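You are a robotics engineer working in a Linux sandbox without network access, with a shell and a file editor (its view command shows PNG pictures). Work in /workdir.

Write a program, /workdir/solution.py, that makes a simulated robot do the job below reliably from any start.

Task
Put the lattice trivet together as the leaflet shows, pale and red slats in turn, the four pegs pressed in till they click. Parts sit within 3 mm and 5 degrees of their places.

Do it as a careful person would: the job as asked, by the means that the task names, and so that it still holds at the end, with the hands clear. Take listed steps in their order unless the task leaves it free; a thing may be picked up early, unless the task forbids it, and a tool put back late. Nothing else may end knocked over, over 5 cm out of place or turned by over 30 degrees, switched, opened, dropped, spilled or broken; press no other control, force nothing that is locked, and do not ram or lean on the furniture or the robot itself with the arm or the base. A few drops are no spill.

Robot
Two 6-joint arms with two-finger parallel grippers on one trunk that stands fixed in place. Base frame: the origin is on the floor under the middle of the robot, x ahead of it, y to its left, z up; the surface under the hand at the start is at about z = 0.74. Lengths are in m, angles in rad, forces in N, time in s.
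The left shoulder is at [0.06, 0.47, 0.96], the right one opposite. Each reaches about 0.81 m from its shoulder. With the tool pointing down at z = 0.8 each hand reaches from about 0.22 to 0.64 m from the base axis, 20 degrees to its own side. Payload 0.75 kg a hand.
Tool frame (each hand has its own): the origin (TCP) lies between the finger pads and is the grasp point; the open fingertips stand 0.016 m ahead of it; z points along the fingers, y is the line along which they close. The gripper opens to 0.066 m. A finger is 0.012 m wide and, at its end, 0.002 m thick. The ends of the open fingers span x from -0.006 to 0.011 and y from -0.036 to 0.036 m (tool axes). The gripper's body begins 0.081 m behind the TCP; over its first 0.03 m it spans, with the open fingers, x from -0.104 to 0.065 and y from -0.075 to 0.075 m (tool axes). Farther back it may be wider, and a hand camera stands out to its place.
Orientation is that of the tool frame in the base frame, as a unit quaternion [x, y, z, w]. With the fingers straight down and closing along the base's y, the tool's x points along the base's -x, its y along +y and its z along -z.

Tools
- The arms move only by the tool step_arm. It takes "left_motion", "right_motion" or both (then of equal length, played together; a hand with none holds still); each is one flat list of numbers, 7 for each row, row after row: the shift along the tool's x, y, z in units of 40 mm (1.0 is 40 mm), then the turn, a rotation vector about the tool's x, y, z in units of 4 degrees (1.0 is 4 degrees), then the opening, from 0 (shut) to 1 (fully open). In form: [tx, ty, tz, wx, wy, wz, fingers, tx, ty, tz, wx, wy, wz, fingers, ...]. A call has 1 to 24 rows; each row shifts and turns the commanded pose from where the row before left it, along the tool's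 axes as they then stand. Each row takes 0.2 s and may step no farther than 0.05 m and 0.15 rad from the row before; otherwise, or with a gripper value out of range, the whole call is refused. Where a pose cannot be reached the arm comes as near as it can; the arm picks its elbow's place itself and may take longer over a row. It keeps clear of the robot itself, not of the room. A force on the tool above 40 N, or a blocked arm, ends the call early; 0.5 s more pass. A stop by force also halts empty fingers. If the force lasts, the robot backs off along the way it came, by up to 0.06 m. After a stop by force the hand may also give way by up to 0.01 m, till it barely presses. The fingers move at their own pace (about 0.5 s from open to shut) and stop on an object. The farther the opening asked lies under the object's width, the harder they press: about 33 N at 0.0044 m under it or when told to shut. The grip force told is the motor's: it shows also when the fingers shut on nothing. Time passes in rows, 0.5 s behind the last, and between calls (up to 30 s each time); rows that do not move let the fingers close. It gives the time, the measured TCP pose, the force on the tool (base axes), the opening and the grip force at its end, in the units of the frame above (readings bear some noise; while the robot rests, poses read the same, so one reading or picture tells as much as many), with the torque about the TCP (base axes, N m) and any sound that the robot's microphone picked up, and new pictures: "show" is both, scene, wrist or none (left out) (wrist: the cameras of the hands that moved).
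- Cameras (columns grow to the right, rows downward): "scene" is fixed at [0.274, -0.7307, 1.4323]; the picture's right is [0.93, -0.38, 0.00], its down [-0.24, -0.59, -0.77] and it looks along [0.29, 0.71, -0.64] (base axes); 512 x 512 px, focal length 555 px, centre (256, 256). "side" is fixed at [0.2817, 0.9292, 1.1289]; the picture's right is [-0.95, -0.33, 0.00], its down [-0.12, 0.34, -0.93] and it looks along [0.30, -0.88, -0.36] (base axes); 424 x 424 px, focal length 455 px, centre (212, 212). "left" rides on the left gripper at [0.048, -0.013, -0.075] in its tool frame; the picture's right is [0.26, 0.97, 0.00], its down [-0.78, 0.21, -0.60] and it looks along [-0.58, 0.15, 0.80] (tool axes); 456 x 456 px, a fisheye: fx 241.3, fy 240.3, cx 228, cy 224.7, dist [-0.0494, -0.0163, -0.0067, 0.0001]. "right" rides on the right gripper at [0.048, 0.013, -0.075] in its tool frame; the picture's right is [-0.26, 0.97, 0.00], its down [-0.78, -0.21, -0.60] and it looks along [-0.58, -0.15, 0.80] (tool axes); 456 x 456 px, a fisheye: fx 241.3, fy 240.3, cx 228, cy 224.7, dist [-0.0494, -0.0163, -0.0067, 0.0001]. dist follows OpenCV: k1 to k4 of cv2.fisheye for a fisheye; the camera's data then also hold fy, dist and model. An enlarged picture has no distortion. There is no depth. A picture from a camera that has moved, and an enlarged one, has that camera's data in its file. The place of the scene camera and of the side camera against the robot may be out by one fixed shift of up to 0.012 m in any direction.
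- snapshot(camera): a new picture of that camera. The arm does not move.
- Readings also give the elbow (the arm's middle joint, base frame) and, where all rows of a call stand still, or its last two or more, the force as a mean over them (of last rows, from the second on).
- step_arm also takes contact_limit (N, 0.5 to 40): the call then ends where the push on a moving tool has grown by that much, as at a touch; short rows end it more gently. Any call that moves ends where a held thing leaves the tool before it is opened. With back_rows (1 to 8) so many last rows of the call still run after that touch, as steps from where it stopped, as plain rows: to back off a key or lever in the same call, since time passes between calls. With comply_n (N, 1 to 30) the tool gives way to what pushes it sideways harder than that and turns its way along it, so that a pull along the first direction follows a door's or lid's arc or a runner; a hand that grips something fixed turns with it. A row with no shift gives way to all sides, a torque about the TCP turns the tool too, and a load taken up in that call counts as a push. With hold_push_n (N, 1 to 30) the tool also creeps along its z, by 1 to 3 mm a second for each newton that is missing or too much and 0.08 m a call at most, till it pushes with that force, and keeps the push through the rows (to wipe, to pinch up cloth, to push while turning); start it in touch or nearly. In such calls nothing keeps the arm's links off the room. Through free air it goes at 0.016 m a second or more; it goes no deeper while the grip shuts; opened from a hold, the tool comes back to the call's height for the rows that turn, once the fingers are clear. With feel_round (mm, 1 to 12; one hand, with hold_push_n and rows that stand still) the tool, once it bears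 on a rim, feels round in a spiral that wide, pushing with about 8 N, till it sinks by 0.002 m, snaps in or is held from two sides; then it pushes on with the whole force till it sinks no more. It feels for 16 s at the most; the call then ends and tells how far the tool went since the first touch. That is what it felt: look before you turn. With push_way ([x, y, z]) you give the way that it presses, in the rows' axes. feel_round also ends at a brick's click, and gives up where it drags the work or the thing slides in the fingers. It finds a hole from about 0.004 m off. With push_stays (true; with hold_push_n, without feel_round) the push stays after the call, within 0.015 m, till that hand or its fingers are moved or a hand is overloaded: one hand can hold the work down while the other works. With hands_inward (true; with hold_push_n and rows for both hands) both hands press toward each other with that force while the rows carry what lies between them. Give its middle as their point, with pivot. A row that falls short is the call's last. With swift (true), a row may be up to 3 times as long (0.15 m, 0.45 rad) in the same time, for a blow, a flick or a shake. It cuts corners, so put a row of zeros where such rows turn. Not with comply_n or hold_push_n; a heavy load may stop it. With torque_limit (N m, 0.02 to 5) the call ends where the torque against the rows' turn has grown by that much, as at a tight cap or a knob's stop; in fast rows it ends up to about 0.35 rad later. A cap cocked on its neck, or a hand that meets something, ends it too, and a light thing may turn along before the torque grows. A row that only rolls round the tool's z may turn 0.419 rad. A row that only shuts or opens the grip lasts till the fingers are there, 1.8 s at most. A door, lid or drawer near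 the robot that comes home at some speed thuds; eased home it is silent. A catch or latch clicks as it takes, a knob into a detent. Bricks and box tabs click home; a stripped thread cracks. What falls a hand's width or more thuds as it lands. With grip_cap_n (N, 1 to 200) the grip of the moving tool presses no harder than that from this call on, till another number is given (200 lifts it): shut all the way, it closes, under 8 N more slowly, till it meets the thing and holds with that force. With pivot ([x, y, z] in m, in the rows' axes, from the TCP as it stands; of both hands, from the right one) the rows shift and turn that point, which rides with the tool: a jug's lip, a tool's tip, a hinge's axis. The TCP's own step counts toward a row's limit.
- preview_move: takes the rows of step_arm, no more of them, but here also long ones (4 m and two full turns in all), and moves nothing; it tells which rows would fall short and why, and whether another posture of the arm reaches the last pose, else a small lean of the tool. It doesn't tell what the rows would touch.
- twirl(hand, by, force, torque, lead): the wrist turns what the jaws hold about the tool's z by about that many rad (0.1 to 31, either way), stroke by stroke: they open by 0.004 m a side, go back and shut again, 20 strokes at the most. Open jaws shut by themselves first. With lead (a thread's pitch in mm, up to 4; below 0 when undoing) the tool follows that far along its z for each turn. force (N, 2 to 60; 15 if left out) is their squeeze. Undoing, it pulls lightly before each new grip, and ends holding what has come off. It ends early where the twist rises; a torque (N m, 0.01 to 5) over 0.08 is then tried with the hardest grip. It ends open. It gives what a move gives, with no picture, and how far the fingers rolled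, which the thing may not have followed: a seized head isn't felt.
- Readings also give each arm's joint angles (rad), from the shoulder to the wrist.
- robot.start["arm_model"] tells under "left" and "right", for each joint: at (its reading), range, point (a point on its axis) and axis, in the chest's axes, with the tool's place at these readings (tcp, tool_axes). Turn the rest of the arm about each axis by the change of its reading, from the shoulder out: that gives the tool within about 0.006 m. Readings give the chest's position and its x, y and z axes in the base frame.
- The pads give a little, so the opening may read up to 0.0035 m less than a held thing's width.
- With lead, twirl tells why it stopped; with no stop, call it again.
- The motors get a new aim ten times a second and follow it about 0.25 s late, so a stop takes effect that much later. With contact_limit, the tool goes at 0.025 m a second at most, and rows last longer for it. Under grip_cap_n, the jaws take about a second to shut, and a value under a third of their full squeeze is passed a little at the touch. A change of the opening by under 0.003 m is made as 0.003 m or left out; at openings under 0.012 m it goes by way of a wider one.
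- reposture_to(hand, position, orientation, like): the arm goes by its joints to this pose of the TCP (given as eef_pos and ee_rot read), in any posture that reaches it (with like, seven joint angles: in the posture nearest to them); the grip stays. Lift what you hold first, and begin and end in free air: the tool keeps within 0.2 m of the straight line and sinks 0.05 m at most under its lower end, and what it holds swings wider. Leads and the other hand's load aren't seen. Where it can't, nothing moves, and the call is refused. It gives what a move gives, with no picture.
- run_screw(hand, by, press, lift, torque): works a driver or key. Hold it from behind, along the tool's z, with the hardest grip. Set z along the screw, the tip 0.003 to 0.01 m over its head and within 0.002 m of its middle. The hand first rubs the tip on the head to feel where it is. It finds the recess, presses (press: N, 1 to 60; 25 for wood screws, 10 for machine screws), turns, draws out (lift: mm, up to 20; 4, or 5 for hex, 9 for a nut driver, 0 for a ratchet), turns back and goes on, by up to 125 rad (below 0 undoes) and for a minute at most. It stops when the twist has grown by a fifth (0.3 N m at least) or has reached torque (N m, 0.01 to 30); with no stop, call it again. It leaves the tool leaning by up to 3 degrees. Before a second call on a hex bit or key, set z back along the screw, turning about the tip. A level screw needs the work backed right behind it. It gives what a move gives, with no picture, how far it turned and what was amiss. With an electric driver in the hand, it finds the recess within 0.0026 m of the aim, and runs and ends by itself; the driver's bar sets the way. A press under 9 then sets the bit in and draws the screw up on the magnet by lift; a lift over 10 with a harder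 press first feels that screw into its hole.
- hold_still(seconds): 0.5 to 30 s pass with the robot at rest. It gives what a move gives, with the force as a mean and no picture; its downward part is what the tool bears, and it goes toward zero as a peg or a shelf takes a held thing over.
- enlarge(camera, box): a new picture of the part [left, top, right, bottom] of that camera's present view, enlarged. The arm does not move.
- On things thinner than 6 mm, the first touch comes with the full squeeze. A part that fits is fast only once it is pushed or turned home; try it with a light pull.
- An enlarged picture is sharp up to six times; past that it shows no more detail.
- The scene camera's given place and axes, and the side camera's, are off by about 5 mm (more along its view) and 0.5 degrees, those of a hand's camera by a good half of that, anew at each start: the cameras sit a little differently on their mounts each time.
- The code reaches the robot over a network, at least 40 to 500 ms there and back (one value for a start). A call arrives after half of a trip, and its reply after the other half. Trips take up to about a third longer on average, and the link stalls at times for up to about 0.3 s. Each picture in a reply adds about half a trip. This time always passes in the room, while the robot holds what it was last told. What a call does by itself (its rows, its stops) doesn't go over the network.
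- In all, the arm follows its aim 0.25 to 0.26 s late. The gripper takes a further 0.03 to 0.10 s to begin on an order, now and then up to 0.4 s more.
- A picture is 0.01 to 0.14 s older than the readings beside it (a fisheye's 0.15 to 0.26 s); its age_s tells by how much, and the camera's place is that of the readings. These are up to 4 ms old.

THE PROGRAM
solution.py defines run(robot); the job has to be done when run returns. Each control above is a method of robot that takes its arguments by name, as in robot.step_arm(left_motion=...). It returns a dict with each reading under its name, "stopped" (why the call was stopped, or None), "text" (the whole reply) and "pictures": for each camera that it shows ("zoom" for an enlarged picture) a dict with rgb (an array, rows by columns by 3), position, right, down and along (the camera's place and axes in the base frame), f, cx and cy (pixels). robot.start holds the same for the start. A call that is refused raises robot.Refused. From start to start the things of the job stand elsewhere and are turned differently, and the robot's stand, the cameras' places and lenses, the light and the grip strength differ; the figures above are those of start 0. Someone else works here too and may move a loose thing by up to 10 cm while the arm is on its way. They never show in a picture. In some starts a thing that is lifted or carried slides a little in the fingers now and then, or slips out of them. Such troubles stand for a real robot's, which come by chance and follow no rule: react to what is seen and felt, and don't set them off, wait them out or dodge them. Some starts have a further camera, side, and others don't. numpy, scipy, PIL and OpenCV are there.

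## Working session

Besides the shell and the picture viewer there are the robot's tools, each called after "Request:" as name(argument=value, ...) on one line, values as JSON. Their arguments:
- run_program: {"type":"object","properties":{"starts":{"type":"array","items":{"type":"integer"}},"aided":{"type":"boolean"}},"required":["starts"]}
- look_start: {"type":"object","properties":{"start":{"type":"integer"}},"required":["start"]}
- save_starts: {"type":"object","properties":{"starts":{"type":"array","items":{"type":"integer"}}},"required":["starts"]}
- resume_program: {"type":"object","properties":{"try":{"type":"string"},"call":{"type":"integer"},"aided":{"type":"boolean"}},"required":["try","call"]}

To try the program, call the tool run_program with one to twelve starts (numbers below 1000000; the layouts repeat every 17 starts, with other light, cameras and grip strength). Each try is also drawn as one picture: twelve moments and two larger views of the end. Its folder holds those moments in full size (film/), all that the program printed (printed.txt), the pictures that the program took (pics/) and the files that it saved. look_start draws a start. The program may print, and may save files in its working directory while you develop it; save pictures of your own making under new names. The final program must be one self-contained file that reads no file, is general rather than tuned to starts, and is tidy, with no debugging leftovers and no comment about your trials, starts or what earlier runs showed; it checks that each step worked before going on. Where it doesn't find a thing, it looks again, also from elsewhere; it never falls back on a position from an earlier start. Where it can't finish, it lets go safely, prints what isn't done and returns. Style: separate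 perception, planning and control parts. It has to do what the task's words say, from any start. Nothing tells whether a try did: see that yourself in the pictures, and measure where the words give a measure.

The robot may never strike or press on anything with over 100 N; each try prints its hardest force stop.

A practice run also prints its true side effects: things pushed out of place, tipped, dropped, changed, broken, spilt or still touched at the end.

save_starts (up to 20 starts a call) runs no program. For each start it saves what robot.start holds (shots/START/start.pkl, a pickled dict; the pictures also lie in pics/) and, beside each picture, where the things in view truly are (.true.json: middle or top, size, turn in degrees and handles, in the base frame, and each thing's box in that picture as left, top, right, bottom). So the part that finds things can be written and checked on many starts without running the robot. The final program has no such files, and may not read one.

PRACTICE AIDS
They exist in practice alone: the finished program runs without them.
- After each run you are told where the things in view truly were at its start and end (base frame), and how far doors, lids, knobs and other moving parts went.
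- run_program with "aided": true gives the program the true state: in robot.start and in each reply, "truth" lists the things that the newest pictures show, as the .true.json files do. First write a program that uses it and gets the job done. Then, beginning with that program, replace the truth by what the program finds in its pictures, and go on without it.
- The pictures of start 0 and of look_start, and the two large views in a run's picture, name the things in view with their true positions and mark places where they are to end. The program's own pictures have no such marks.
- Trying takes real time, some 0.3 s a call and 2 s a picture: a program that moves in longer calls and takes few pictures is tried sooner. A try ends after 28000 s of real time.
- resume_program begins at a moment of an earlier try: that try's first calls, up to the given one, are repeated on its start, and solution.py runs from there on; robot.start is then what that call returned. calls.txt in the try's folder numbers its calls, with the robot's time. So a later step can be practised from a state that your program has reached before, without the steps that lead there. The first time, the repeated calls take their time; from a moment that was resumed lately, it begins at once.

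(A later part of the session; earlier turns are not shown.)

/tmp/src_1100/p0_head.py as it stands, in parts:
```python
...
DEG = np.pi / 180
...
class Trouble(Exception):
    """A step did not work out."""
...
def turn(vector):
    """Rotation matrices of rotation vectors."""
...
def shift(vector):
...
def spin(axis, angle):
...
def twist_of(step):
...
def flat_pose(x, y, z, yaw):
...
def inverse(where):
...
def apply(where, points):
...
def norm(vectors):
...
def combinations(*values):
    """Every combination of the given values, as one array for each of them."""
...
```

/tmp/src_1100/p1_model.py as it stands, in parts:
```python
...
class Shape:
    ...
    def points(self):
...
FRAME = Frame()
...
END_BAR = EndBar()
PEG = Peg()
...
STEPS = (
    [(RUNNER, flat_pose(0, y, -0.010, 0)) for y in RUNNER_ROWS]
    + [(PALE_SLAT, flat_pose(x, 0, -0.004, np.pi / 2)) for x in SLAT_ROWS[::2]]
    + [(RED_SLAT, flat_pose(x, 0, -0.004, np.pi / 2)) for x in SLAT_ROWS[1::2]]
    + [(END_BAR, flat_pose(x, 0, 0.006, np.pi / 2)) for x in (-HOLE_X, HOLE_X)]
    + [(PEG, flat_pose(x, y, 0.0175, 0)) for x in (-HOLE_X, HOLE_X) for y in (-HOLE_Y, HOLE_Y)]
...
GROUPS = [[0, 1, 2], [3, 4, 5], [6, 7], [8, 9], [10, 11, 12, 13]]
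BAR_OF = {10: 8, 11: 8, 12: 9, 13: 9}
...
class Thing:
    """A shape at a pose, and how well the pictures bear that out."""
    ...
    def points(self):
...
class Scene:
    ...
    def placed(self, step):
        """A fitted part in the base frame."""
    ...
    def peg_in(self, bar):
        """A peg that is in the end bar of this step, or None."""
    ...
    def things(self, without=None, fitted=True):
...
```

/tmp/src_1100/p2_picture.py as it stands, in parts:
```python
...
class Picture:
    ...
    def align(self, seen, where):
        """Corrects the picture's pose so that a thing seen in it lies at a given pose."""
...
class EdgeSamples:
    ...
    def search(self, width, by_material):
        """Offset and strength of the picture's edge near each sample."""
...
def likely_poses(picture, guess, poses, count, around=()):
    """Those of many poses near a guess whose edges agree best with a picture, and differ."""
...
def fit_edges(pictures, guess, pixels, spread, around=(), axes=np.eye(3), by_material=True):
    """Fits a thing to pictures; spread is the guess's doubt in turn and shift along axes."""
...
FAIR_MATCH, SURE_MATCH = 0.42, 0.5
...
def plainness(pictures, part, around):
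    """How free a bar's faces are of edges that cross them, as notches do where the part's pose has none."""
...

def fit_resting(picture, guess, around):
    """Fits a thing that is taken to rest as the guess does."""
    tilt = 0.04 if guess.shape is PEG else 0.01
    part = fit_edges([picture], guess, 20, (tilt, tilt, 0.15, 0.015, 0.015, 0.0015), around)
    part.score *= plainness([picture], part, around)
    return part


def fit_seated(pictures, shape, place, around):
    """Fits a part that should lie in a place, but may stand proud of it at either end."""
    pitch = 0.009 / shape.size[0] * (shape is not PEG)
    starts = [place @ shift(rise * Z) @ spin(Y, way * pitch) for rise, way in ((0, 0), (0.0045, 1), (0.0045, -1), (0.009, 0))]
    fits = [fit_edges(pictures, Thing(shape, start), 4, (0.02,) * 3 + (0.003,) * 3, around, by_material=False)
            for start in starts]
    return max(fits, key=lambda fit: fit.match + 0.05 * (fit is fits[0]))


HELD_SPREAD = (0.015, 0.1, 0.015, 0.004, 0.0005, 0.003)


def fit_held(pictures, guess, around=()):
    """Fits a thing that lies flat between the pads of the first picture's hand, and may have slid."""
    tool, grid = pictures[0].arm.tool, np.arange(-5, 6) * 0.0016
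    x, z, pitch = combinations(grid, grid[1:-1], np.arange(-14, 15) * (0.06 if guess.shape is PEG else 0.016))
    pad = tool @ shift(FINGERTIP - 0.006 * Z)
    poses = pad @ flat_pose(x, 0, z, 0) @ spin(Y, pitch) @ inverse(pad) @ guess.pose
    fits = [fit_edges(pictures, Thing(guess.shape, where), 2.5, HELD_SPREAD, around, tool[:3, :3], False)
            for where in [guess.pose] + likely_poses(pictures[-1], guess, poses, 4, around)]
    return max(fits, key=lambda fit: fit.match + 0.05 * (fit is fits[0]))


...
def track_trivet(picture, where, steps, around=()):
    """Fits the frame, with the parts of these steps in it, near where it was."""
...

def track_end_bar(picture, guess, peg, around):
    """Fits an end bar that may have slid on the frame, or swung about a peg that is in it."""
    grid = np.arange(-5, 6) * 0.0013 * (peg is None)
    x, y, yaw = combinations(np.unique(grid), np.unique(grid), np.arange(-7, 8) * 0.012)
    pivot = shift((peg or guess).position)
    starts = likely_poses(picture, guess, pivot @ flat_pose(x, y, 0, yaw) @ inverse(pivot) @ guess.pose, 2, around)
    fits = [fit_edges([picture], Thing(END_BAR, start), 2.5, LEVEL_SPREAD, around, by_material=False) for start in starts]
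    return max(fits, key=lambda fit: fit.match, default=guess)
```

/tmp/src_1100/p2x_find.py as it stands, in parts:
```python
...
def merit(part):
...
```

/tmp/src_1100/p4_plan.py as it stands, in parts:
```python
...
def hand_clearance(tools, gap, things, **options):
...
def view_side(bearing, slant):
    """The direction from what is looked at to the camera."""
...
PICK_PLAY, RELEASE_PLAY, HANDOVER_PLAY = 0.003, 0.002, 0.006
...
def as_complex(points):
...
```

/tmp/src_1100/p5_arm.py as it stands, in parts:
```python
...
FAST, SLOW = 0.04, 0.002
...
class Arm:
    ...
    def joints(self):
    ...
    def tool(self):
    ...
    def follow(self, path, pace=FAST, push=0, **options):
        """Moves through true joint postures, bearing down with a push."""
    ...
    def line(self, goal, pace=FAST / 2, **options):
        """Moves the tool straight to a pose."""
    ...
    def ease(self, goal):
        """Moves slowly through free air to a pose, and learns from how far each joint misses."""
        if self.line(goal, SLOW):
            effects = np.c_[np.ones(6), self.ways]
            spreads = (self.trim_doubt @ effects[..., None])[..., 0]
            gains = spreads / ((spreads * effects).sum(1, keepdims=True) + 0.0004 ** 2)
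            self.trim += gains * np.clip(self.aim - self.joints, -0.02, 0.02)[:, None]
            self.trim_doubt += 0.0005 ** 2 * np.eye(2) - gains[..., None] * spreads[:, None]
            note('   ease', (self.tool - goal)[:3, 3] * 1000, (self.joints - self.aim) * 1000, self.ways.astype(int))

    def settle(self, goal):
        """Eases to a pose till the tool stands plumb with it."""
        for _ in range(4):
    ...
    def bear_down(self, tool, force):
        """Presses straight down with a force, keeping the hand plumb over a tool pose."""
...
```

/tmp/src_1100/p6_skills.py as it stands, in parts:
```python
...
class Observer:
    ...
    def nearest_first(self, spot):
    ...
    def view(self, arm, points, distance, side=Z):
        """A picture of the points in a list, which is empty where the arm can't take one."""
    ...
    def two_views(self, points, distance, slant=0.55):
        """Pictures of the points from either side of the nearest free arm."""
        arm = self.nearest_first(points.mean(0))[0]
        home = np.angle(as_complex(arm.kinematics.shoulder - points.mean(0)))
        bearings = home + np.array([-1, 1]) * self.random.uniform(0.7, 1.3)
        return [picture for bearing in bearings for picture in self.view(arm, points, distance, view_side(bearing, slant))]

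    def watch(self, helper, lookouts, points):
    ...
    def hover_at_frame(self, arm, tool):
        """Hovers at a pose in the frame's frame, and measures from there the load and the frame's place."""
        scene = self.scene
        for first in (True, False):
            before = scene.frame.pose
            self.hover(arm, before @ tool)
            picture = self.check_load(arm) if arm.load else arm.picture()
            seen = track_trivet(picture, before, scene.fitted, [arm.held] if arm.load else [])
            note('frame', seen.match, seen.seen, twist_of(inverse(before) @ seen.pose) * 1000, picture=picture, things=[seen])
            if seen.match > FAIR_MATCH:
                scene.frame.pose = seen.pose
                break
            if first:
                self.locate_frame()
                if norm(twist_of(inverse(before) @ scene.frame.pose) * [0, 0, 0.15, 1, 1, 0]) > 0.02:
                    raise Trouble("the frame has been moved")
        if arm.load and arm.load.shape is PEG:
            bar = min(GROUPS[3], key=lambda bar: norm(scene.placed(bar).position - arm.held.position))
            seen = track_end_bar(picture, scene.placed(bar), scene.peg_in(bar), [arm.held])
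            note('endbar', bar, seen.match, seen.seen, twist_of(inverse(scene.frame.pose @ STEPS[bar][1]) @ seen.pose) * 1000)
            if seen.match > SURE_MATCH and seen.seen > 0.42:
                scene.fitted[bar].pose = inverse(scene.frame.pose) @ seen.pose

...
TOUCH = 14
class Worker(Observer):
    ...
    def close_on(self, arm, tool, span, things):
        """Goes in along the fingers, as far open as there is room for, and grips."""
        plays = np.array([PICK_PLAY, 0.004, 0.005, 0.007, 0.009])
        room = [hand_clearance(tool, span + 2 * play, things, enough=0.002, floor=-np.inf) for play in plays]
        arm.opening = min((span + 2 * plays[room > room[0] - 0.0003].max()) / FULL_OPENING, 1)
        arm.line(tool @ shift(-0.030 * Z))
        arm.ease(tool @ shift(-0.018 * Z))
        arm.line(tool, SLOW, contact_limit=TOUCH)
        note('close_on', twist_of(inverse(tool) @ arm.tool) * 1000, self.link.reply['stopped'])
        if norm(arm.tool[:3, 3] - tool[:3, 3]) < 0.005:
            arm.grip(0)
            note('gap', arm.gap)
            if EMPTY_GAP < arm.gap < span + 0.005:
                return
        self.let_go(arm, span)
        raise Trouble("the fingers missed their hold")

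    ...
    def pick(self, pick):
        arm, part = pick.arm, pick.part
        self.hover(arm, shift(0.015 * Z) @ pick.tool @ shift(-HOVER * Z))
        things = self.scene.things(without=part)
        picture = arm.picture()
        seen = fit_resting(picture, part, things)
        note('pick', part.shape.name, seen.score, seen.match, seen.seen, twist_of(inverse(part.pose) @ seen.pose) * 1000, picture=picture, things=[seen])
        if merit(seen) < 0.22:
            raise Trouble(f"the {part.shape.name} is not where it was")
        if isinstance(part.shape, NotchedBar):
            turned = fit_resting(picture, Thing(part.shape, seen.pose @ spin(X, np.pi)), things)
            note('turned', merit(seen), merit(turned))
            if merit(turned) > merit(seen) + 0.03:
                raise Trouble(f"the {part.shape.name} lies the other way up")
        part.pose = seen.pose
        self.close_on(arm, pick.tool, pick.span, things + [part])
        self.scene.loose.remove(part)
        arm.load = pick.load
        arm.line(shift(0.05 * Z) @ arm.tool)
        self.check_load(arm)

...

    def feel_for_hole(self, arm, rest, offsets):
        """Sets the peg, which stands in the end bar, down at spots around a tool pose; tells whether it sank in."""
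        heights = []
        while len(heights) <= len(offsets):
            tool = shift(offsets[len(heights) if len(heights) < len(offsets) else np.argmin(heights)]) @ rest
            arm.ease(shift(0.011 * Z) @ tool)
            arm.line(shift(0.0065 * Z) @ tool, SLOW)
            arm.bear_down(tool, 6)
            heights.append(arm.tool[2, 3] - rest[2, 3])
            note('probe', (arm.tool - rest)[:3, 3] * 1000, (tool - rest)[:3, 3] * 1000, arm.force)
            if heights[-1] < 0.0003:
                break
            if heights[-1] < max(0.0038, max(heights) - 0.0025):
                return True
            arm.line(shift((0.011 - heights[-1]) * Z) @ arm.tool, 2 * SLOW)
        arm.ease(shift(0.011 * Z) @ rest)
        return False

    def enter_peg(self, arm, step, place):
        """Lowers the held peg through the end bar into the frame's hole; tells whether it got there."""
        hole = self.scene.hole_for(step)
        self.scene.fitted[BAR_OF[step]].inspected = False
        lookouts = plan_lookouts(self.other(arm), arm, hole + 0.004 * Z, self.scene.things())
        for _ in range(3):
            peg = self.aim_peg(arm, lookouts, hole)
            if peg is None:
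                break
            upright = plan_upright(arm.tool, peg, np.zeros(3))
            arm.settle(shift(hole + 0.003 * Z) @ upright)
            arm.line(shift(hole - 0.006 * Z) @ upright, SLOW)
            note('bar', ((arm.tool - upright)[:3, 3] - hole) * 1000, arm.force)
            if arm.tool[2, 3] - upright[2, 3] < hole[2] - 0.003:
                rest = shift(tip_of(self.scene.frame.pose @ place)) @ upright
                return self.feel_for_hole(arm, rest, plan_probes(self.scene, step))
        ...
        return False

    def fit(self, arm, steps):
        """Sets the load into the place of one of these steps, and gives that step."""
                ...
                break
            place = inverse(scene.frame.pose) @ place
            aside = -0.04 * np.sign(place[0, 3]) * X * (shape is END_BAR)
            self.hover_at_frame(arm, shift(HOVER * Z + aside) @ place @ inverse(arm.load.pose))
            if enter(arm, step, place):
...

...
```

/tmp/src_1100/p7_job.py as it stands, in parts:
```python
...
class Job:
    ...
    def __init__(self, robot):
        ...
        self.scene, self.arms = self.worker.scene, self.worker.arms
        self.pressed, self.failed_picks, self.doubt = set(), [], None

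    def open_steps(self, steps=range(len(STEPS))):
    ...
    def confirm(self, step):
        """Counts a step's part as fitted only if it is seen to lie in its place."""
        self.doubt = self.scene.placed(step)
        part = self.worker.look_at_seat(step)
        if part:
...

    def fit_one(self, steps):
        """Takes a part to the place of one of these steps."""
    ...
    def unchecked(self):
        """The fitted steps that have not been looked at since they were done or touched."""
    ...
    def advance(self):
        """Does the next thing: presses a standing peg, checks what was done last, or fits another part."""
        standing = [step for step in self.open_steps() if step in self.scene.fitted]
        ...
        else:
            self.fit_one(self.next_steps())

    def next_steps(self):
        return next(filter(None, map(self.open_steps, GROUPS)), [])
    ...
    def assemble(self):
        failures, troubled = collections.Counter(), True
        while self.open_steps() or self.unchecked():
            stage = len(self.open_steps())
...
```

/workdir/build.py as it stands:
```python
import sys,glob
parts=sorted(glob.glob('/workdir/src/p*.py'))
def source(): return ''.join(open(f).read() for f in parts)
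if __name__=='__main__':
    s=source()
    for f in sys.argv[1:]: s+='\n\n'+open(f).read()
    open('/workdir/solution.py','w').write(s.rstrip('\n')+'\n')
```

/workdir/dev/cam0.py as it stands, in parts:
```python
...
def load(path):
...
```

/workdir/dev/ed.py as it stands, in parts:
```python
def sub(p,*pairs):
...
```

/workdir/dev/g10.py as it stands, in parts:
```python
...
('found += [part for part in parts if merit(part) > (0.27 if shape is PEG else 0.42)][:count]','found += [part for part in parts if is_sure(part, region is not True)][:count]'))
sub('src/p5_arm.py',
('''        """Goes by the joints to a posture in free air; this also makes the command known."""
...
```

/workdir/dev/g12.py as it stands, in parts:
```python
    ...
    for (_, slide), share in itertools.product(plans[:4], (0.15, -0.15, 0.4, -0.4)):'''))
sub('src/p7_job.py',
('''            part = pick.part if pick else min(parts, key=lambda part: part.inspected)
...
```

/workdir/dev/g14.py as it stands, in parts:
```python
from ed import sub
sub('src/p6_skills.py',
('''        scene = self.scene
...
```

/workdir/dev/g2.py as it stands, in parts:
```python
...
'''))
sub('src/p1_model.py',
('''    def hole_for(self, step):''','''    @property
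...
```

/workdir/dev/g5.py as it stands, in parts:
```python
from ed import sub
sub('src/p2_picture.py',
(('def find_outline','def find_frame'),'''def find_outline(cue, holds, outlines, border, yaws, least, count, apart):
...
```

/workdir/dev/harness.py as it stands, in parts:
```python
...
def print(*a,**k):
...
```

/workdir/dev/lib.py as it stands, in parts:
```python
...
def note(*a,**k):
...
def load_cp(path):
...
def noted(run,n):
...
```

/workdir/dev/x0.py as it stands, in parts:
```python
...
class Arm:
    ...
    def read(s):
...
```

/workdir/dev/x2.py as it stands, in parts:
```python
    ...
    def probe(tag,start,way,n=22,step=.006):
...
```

```bash
cd /workdir/dev; cat > e50.py <<'E'
from ed import sub
sub('src/p2_picture.py',
 (('def fit_resting(','def fit_held('),'''def fit_resting(picture, guess, around):
    """Fits a thing that is taken to rest as the guess does; a fit close by is preferred."""
    tilt = 0.04 if guess.shape is PEG else 0.01
    fits = [fit_edges([picture], guess, pixels, (tilt, tilt, 0.15, reach, reach, 0.0015), around)
            for pixels, reach in ((4, 0.003), (8, 0.006), (20, 0.015))]
    for part in fits:
        part.score *= plainness([picture], part, around)
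    return max(fits, key=lambda part: merit(part) * part.seen * (1 - 10 * norm(part.position - guess.position)))


def fit_seated(pictures, shape, place, around):
    """Fits a part that should lie in a place, but may stand proud of it; an end bar may have slid."""
    pitch = 0.009 / shape.size[0] * (shape is not PEG)
    starts = [place @ shift(rise * Z) @ spin(Y, way * pitch) for rise, way in ((0, 0), (0.0045, 1), (0.0045, -1), (0.009, 0))]
    if shape is END_BAR and pictures:
        x, y, yaw = combinations(*[np.arange(-5, 6) * 0.0015] * 2, np.arange(-7, 8) * 0.012)
        starts += likely_poses(pictures[-1], Thing(shape, place), place @ flat_pose(x, y, 0, yaw), 2, around)
    fits = [fit_edges(pictures, Thing(shape, start), 4, (0.02,) * 3 + (0.003,) * 3, around, by_material=False)
            for start in starts]
    return max(fits, key=lambda fit: fit.match + 0.05 * (fit is fits[0]))


def is_seated(part, place):
    """Whether a part is seen to lie in a place; an end bar may lie a little aside, as its pegs draw it in."""
    leeway = np.array([0.008, 0.008, 0.0045]) if part.shape is END_BAR else 0.0045
    return part.match > 0.35 and norm((part.points - apply(place, part.shape.points)) / leeway).max() < 1


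'''),
 (('\n\ndef track_end_bar(',None),'\n\n'))
sub('src/p6_skills.py',
 ('''        """Pictures of the points from either side of the nearest free arm."""
        arm = self.nearest_first(points.mean(0))[0]
        home = np.angle(as_complex(arm.kinematics.shoulder - points.mean(0)))
        bearings = home + np.array([-1, 1]) * self.random.uniform(0.7, 1.3)
        return [picture for bearing in bearings for picture in self.view(arm, points, distance, view_side(bearing, slant))]
''','''        """Pictures of the points from either side of the nearest free arm, or else of the other one."""
        pictures = []
        for arm in self.nearest_first(points.mean(0)):
            home = np.angle(as_complex(arm.kinematics.shoulder - points.mean(0)))
            for bearing in () if pictures else home + np.array([-1, 1]) * self.random.uniform(0.7, 1.3):
                pictures += self.view(arm, points, distance, view_side(bearing, slant))
        return pictures
'''),
 (('''        if arm.load and arm.load.shape is PEG:
            bar = min(''','''

# ====='''),'''
    def views_of_trivet(self, points, distance, slant, doubtful=None):
        """Two pictures of points, brought into line with the trivet; that is taken without a doubtful step's part."""
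        scene, steps = self.scene, [step for step in self.scene.fitted if step != doubtful]
        pictures = self.two_views(points, distance, slant)
        for picture in pictures:
            trivet = track_trivet(picture, scene.frame.pose, steps, [] if doubtful is None else [scene.placed(doubtful)])
            note('align', trivet.match, trivet.seen, twist_of(inverse(scene.frame.pose) @ trivet.pose) * 1000)
            if trivet.match > FAIR_MATCH:
                picture.align(trivet, scene.frame.pose)
        return pictures

    def judge_seat(self, pictures, step):
        """What pictures show in a fitted step's place; the scene takes it as inspected if it lies well."""
        scene, (shape, place) = self.scene, STEPS[step]
        where = scene.frame.pose @ place
        around = scene.things(fitted=False) + [scene.placed(other) for other in scene.fitted if other != step]
        seen = fit_seated(pictures, shape, where, around)
        for picture in pictures[-2:]:
            note('seat', step, seen.match, seen.seen, twist_of(inverse(where) @ seen.pose) * 1000, picture=picture, things=[seen])
        if is_seated(seen, where):
            scene.fitted[step].pose = inverse(scene.frame.pose) @ seen.pose
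        scene.fitted[step].inspected = is_seated(seen, where)
        return seen

    def look_at_seat(self, step):
        """Looks closely at a fitted step's place, twice if its part seems amiss; gives what is seen there."""
        shape, pictures = STEPS[step][0], []
        for slant in (0.9, 0.7) if shape is PEG else (0.55, 0.7):
            pictures += self.views_of_trivet(self.scene.placed(step).points, 0.1 + 0.45 * shape.size[0], slant, step)
            seen = self.judge_seat(pictures, step)
            if self.scene.fitted[step].inspected:
                break
        return seen

    def review(self, steps):
        """Looks at the whole trivet; parts of these steps that seem amiss no longer count as inspected."""
        pictures = self.views_of_trivet(apply(self.scene.frame.pose, FRAME.edges[::12, :3]), 0.21, 0.5)
        for step in steps:
            self.judge_seat(pictures, step)
'''),
 ('''        arm.ease(tool @ shift(-0.018 * Z))
        arm.line(tool, SLOW, contact_limit=TOUCH)
''','''        if arm.ease(tool @ shift(-0.018 * Z)) < 0.008:
            arm.line(tool, SLOW, contact_limit=TOUCH)
'''),
 ('''        part.pose = seen.pose
        self.close_on(''','''        part.pose = seen.pose
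        if hand_clearance(pick.tool[None], pick.span + 2 * PICK_PLAY, things, floor=-np.inf)[0] < -0.003:
            raise Trouble(f"there is no room for the fingers at the {part.shape.name}")
        self.close_on('''),
 (('    def feel_for_hole(','    def enter_peg('),'''    def probe(self, arm, tool):
        """Sets the held peg down over a tool pose, and stirs it; yields how high it stands after each."""
        arm.ease(shift(0.011 * Z) @ tool)
        arm.line(shift(0.0065 * Z) @ tool, SLOW)
        arm.bear_down(tool, 6)
        yield (arm.tool - tool)[2, 3]
        circle = np.vstack([turn(np.outer(np.arange(7) * 60 * DEG, Z)) @ X * 0.0017, 0 * X])
        arm.follow(arm.kinematics.joints(shift(circle + (arm.tool - tool)[2, 3] * Z) @ tool), SLOW, push=6)
        yield (arm.tool - tool)[2, 3]

    def feel_for_hole(self, arm, rest, offsets):
        """Tries the peg, which stands in the end bar, at spots around a tool pose; tells whether it sank in."""
        heights = []
        for offset in offsets:
            for height in self.probe(arm, shift(offset) @ rest):
                note('probe', (arm.tool - rest)[:3, 3] * 1000, offset * 1000, arm.force)
                if 0 < height < max(0.0038, np.median(heights or 0) - 0.002):
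                    return True
                heights.append(height)
            if heights[-1] <= 0:
                break
            arm.line(shift((0.011 - heights[-1]) * Z) @ arm.tool, 2 * SLOW)
        arm.ease(shift(0.011 * Z) @ rest)
        return False

'''),
 ('''                break
            place = inverse(scene.frame.pose) @ place
''','''                break
            if shape is PEG and not scene.fitted[BAR_OF[step]].inspected:
                self.look_at_seat(BAR_OF[step])
            place = inverse(scene.frame.pose) @ place
'''))
sub('src/p5_arm.py',
 ('''to a pose, and learns from how far each joint misses."""''','''to a pose, and learns from each joint's miss; gives the tool's miss."""'''),
 ('''self.ways.astype(int))

''','''self.ways.astype(int))
        return norm((self.tool - goal)[:3, 3])

'''))
sub('src/p7_job.py',
 ('''        self.pressed, self.failed_picks, self.doubt = set(), [], None
''','''        self.pressed, self.failed_picks, self.doubt, self.reviewed = set(), [], None, False
'''),
 (('''        self.doubt = self.scene.placed(step)
''','    def fit_one('),'''        scene, self.doubt = self.scene, self.scene.placed(step)
        seen = self.worker.look_at_seat(step)
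        if not scene.fitted[step].inspected and not scene.peg_in(step):
            del scene.fitted[step]
            self.pressed.discard(step)
            if seen.match > 0.62:
                scene.loose.append(seen)
                self.doubt = None
            raise Trouble(f"the {seen.shape.name} does not lie in its place")
        scene.fitted[step].inspected, self.doubt = True, None

'''),
 ('''presses a standing peg, checks what was done last, or fits another part."""''','''presses a standing peg, checks what was done last, fits a part, or takes a last look."""'''),
 ('''        else:
            self.fit_one(self.next_steps())
''','''        elif self.open_steps():
            self.reviewed = False
            self.fit_one(self.next_steps())
        else:
            self.worker.review(GROUPS[1] + GROUPS[2])
            self.reviewed = True
'''),
 ('''while self.open_steps() or self.unchecked():''','''while self.open_steps() or self.unchecked() or not self.reviewed:'''))
E
python3 e50.py; cat > t50.py <<'E'
from lib import *
job=load_cp('043_start7/cp_533.pkl'); job=job[0] if isinstance(job,tuple) else job
for n,cp,m in ((109,533,107),(190,908,188),(155,733,153),(114,555,112),(193,923,191)):
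    job=load_cp(f'043_start7/cp_{cp}.pkl'); job=job[0] if isinstance(job,tuple) else job
    p,T=noted('043_start7',n); _,G=noted('043_start7',m)
    if not G: continue
    g=G[0]; things=[t for t in job.scene.things() if norm(t.position-g.position)>0.01]
    s=fit_resting(p,g,things); print(n,g.position*1000,'old',(T[0].position-g.position)*1000,'new',(s.position-g.position)*1000,merit(s),s.seen)
E
python3 t50.py
```

```text
109 [484.54 339.18 750.36] old [-2.58 -8.34  0.07] new [-0.79  1.04 -0.15] 0.72069435953328 0.6496250890181113
190 [287.24  14.8  770.47] old [194.98 315.19 -19.75] new [0. 0. 0.] 0.0 0.0
155 [290.31  16.19 770.37] old [ 19.36 -20.69  -2.44] new [-0.97 -1.93 -0.89] 0.232468016529083 0.5755890888861943
114 [545.46 346.1  750.22] old [ 0.09 -0.89 -1.04] new [ 0.1  -0.88 -1.03] 0.3852057403605911 0.8281730232271006
193 [484.69 339.5  750.25] old [-1.17  0.01 -0.34] new [-1.15  0.01 -0.3 ] 0.6445380448158948 0.8232511777603639
```

```bash
cd /workdir/dev; cat > names.py <<'E'
import ast,builtins,sys
sys.path.insert(0,'/workdir'); import build
src=open(sys.argv[1]).read() if len(sys.argv)>1 else build.source(); tree=ast.parse(src)
import symtable
top=symtable.symtable(src,'s','exec'); G={s.get_name() for s in top.get_symbols() if s.is_assigned() or s.is_imported() or s.is_namespace()}
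used=set()
def walk(t):
    for s in t.get_symbols():
        if s.is_referenced() and (s.is_global() or t is top):
            used.add(s.get_name())
            if s.get_name() not in G and not hasattr(builtins,s.get_name()): print('undefined',s.get_name(),t.get_name()) if s.get_name() not in('note','checkpoint','traceback') or len(sys.argv)>1 else 0
    for c in t.get_children(): walk(c)
walk(top); print('unused globals',G-used)
attrs={n.attr for n in ast.walk(tree) if isinstance(n,ast.Attribute)}
print('unused methods',[f.name for c in tree.body if isinstance(c,ast.ClassDef) for f in c.body if isinstance(f,ast.FunctionDef) and f.name not in attrs and f.name!='__init__'])
E
python3 names.py; cat > t51.py <<'E'
from lib import *
job=load_cp('043_start7/cp_640.pkl'); job=job[0] if isinstance(job,tuple) else job
w=job.worker; sc=job.scene
def aligned(ns,step):
    P=[noted('043_start7',n)[0] for n in ns]
    for p in P:
        t=track_trivet(p,sc.frame.pose,[s for s in sc.fitted if s!=step],[sc.placed(step)]); p.align(t,sc.frame.pose)
    return P
t=time.time(); w.judge_seat(aligned((128,129),8),8); print(sc.fitted[8].inspected,time.time()-t)
P=aligned((98,99),8); w.judge_seat(P,8)
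for s in range(3,8): w.judge_seat(P,s); print(sc.fitted[s].inspected)
E
python3 t51.py | cut -c1-150; cd ..; cat runs/04[123]_start*/notes.txt runs/039_start*/notes.txt | grep -B2 "close_on" | grep ease | python3 -c "
import sys,re,numpy as np
v=[np.linalg.norm([float(x) for x in re.search(r'\[(.*?)\]',l)[1].split()]) for l in sys.stdin]; print(len(v),np.percentile(v,[50,90,97,99]),np.sort(v)[-12:].round(1))"
```

```text
undefined HELD_SPREAD fit_held
undefined HELD_SPREAD fit_held_closely
unused globals {'run', 'wrap'}
unused methods []
seat 8 0.6957926523140698 0.8862427632429356 [42.92  3.02  9.33  4.58  1.03 -0.62]
seat 8 0.6957926523140698 0.8862427632429356 [42.92  3.02  9.33  4.58  1.03 -0.62]
True 2.0871217250823975
seat 8 0.6674367592794554 0.6532887314963066 [36.75  1.85 -0.71  0.69  0.91 -1.2 ]
seat 8 0.6674367592794554 0.6532887314963066 [36.75  1.85 -0.71  0.69  0.91 -1.2 ]
seat 3 0.6057449578597065 0.6279973130626773 [-19.55   0.99  -0.57   0.19  -0.69  -0.73]
seat 3 0.6057449578597065 0.6279973130626773 [-19.55   0.99  -0.57   0.19  -0.69  -0.73]
True
seat 4 0.5685623577971313 0.5265867393263165 [ 3.02 12.04 -6.89 -0.23 -0.6  -0.83]
seat 4 0.5685623577971313 0.5265867393263165 [ 3.02 12.04 -6.89 -0.23 -0.6  -0.83]
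True
seat 5 0.36570579720803953 0.522220275648395 [ 1.53 -3.81 -8.42  1.62 -4.15  3.98]
seat 5 0.36570579720803953 0.522220275648395 [ 1.53 -3.81 -8.42  1.62 -4.15  3.98]
False
seat 6 0.6478710463166848 0.5700287845261408 [ 2.87  2.04 -2.53  0.   -0.01 -0.04]
seat 6 0.6478710463166848 0.5700287845261408 [ 2.87  2.04 -2.53  0.   -0.01 -0.04]
True
seat 7 0.6924431509923377 0.6083360596328143 [ 1.78  1.55 -0.6  -0.25 -2.1  -1.85]
seat 7 0.6924431509923377 0.6083360596328143 [ 1.78  1.55 -0.6  -0.25 -2.1  -1.85]
True
271 [1.13578167 2.22261108 3.06388164 4.17730417] [ 2.7  2.8  2.9  3.1  3.3  3.4  3.5  3.7  3.9  4.8 13.8 13.9]
```

```bash
cd /workdir; grep -n "HELD_SPREAD =" /tmp/src_1100/p2_picture.py; python3 - <<'E'
import re
old=open('/tmp/src_1100/p2_picture.py').read(); line=re.search(r'^HELD_SPREAD = .*\n',old,re.M)[0]
s=open('src/p2_picture.py').read(); s=s.replace('def fit_held(',line+'\n\ndef fit_held(',1); open('src/p2_picture.py','w').write(s)
s=open('src/p1_model.py').read(); s=re.sub(r'def wrap\(.*?\n\n\n','',s,flags=re.S,count=1); open('src/p1_model.py','w').write(s)
E
echo "
def wrap(angle, period=2 * np.pi): return (angle + period / 2) % period - period / 2" >> dev/lib.py
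python3 dev/names.py; cat runs/039_start*/notes.txt runs/04*_start*/notes.txt | grep " seat " | awk '{k=($4<3)?"runner":($4<8)?"slat":($4<10)?"bar":"peg"; print k,$5}' | uniq | python3 -c "
import sys,collections
d=collections.defaultdict(list)
for l in sys.stdin: k,v=l.split(); d[k].append(float(v))
for k,v in d.items(): print(k,len(v),sorted(v)[:14])"
```

```text
385:HELD_SPREAD = (0.015, 0.1, 0.015, 0.004, 0.0005, 0.003)
unused globals {'run', 'wrap'}
unused methods []
runner 41 [0.597, 0.603, 0.612, 0.616, 0.623, 0.625, 0.625, 0.628, 0.633, 0.634, 0.638, 0.638, 0.641, 0.641]
slat 69 [0.516, 0.598, 0.599, 0.609, 0.616, 0.625, 0.631, 0.632, 0.635, 0.635, 0.639, 0.64, 0.645, 0.65]
bar 51 [0.584, 0.593, 0.597, 0.608, 0.611, 0.62, 0.622, 0.629, 0.632, 0.635, 0.643, 0.643, 0.645, 0.645]
```

```bash
cd /workdir; grep -n "wrap" src/*.py | head; grep -n "^def combinations" -B8 src/p1_model.py | head -14; sed -i 's/return part.match > 0.35 and norm/return part.match > FAIR_MATCH and norm/' src/p2_picture.py; python3 build.py dev/harness.py; python3 -c "import solution" && echo ok
```

```text
src/p0_head.py:98:def wrap(angle, period=2 * np.pi):
ok
```

```bash
cd /workdir; python3 - <<'E'
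import re
s=open('src/p0_head.py').read(); s=re.sub(r'def wrap\(.*?\n\n\n','',s,flags=re.S,count=1); open('src/p0_head.py','w').write(s)
E
python3 dev/names.py; python3 build.py dev/harness.py; python3 -c "import solution" && echo ok; tail -3 solution.py | cut -c1-100
```

```text
unused globals {'run'}
unused methods []
ok
        self.__dict__.update(restore(robot,'/workdir/runs/'+path).__dict__); JOB[0]=self
        for a in self.arms: a.reset_trim(); a.aim=a.joints
    Job.__init__=init; Job.get_ready=lambda self:None
```

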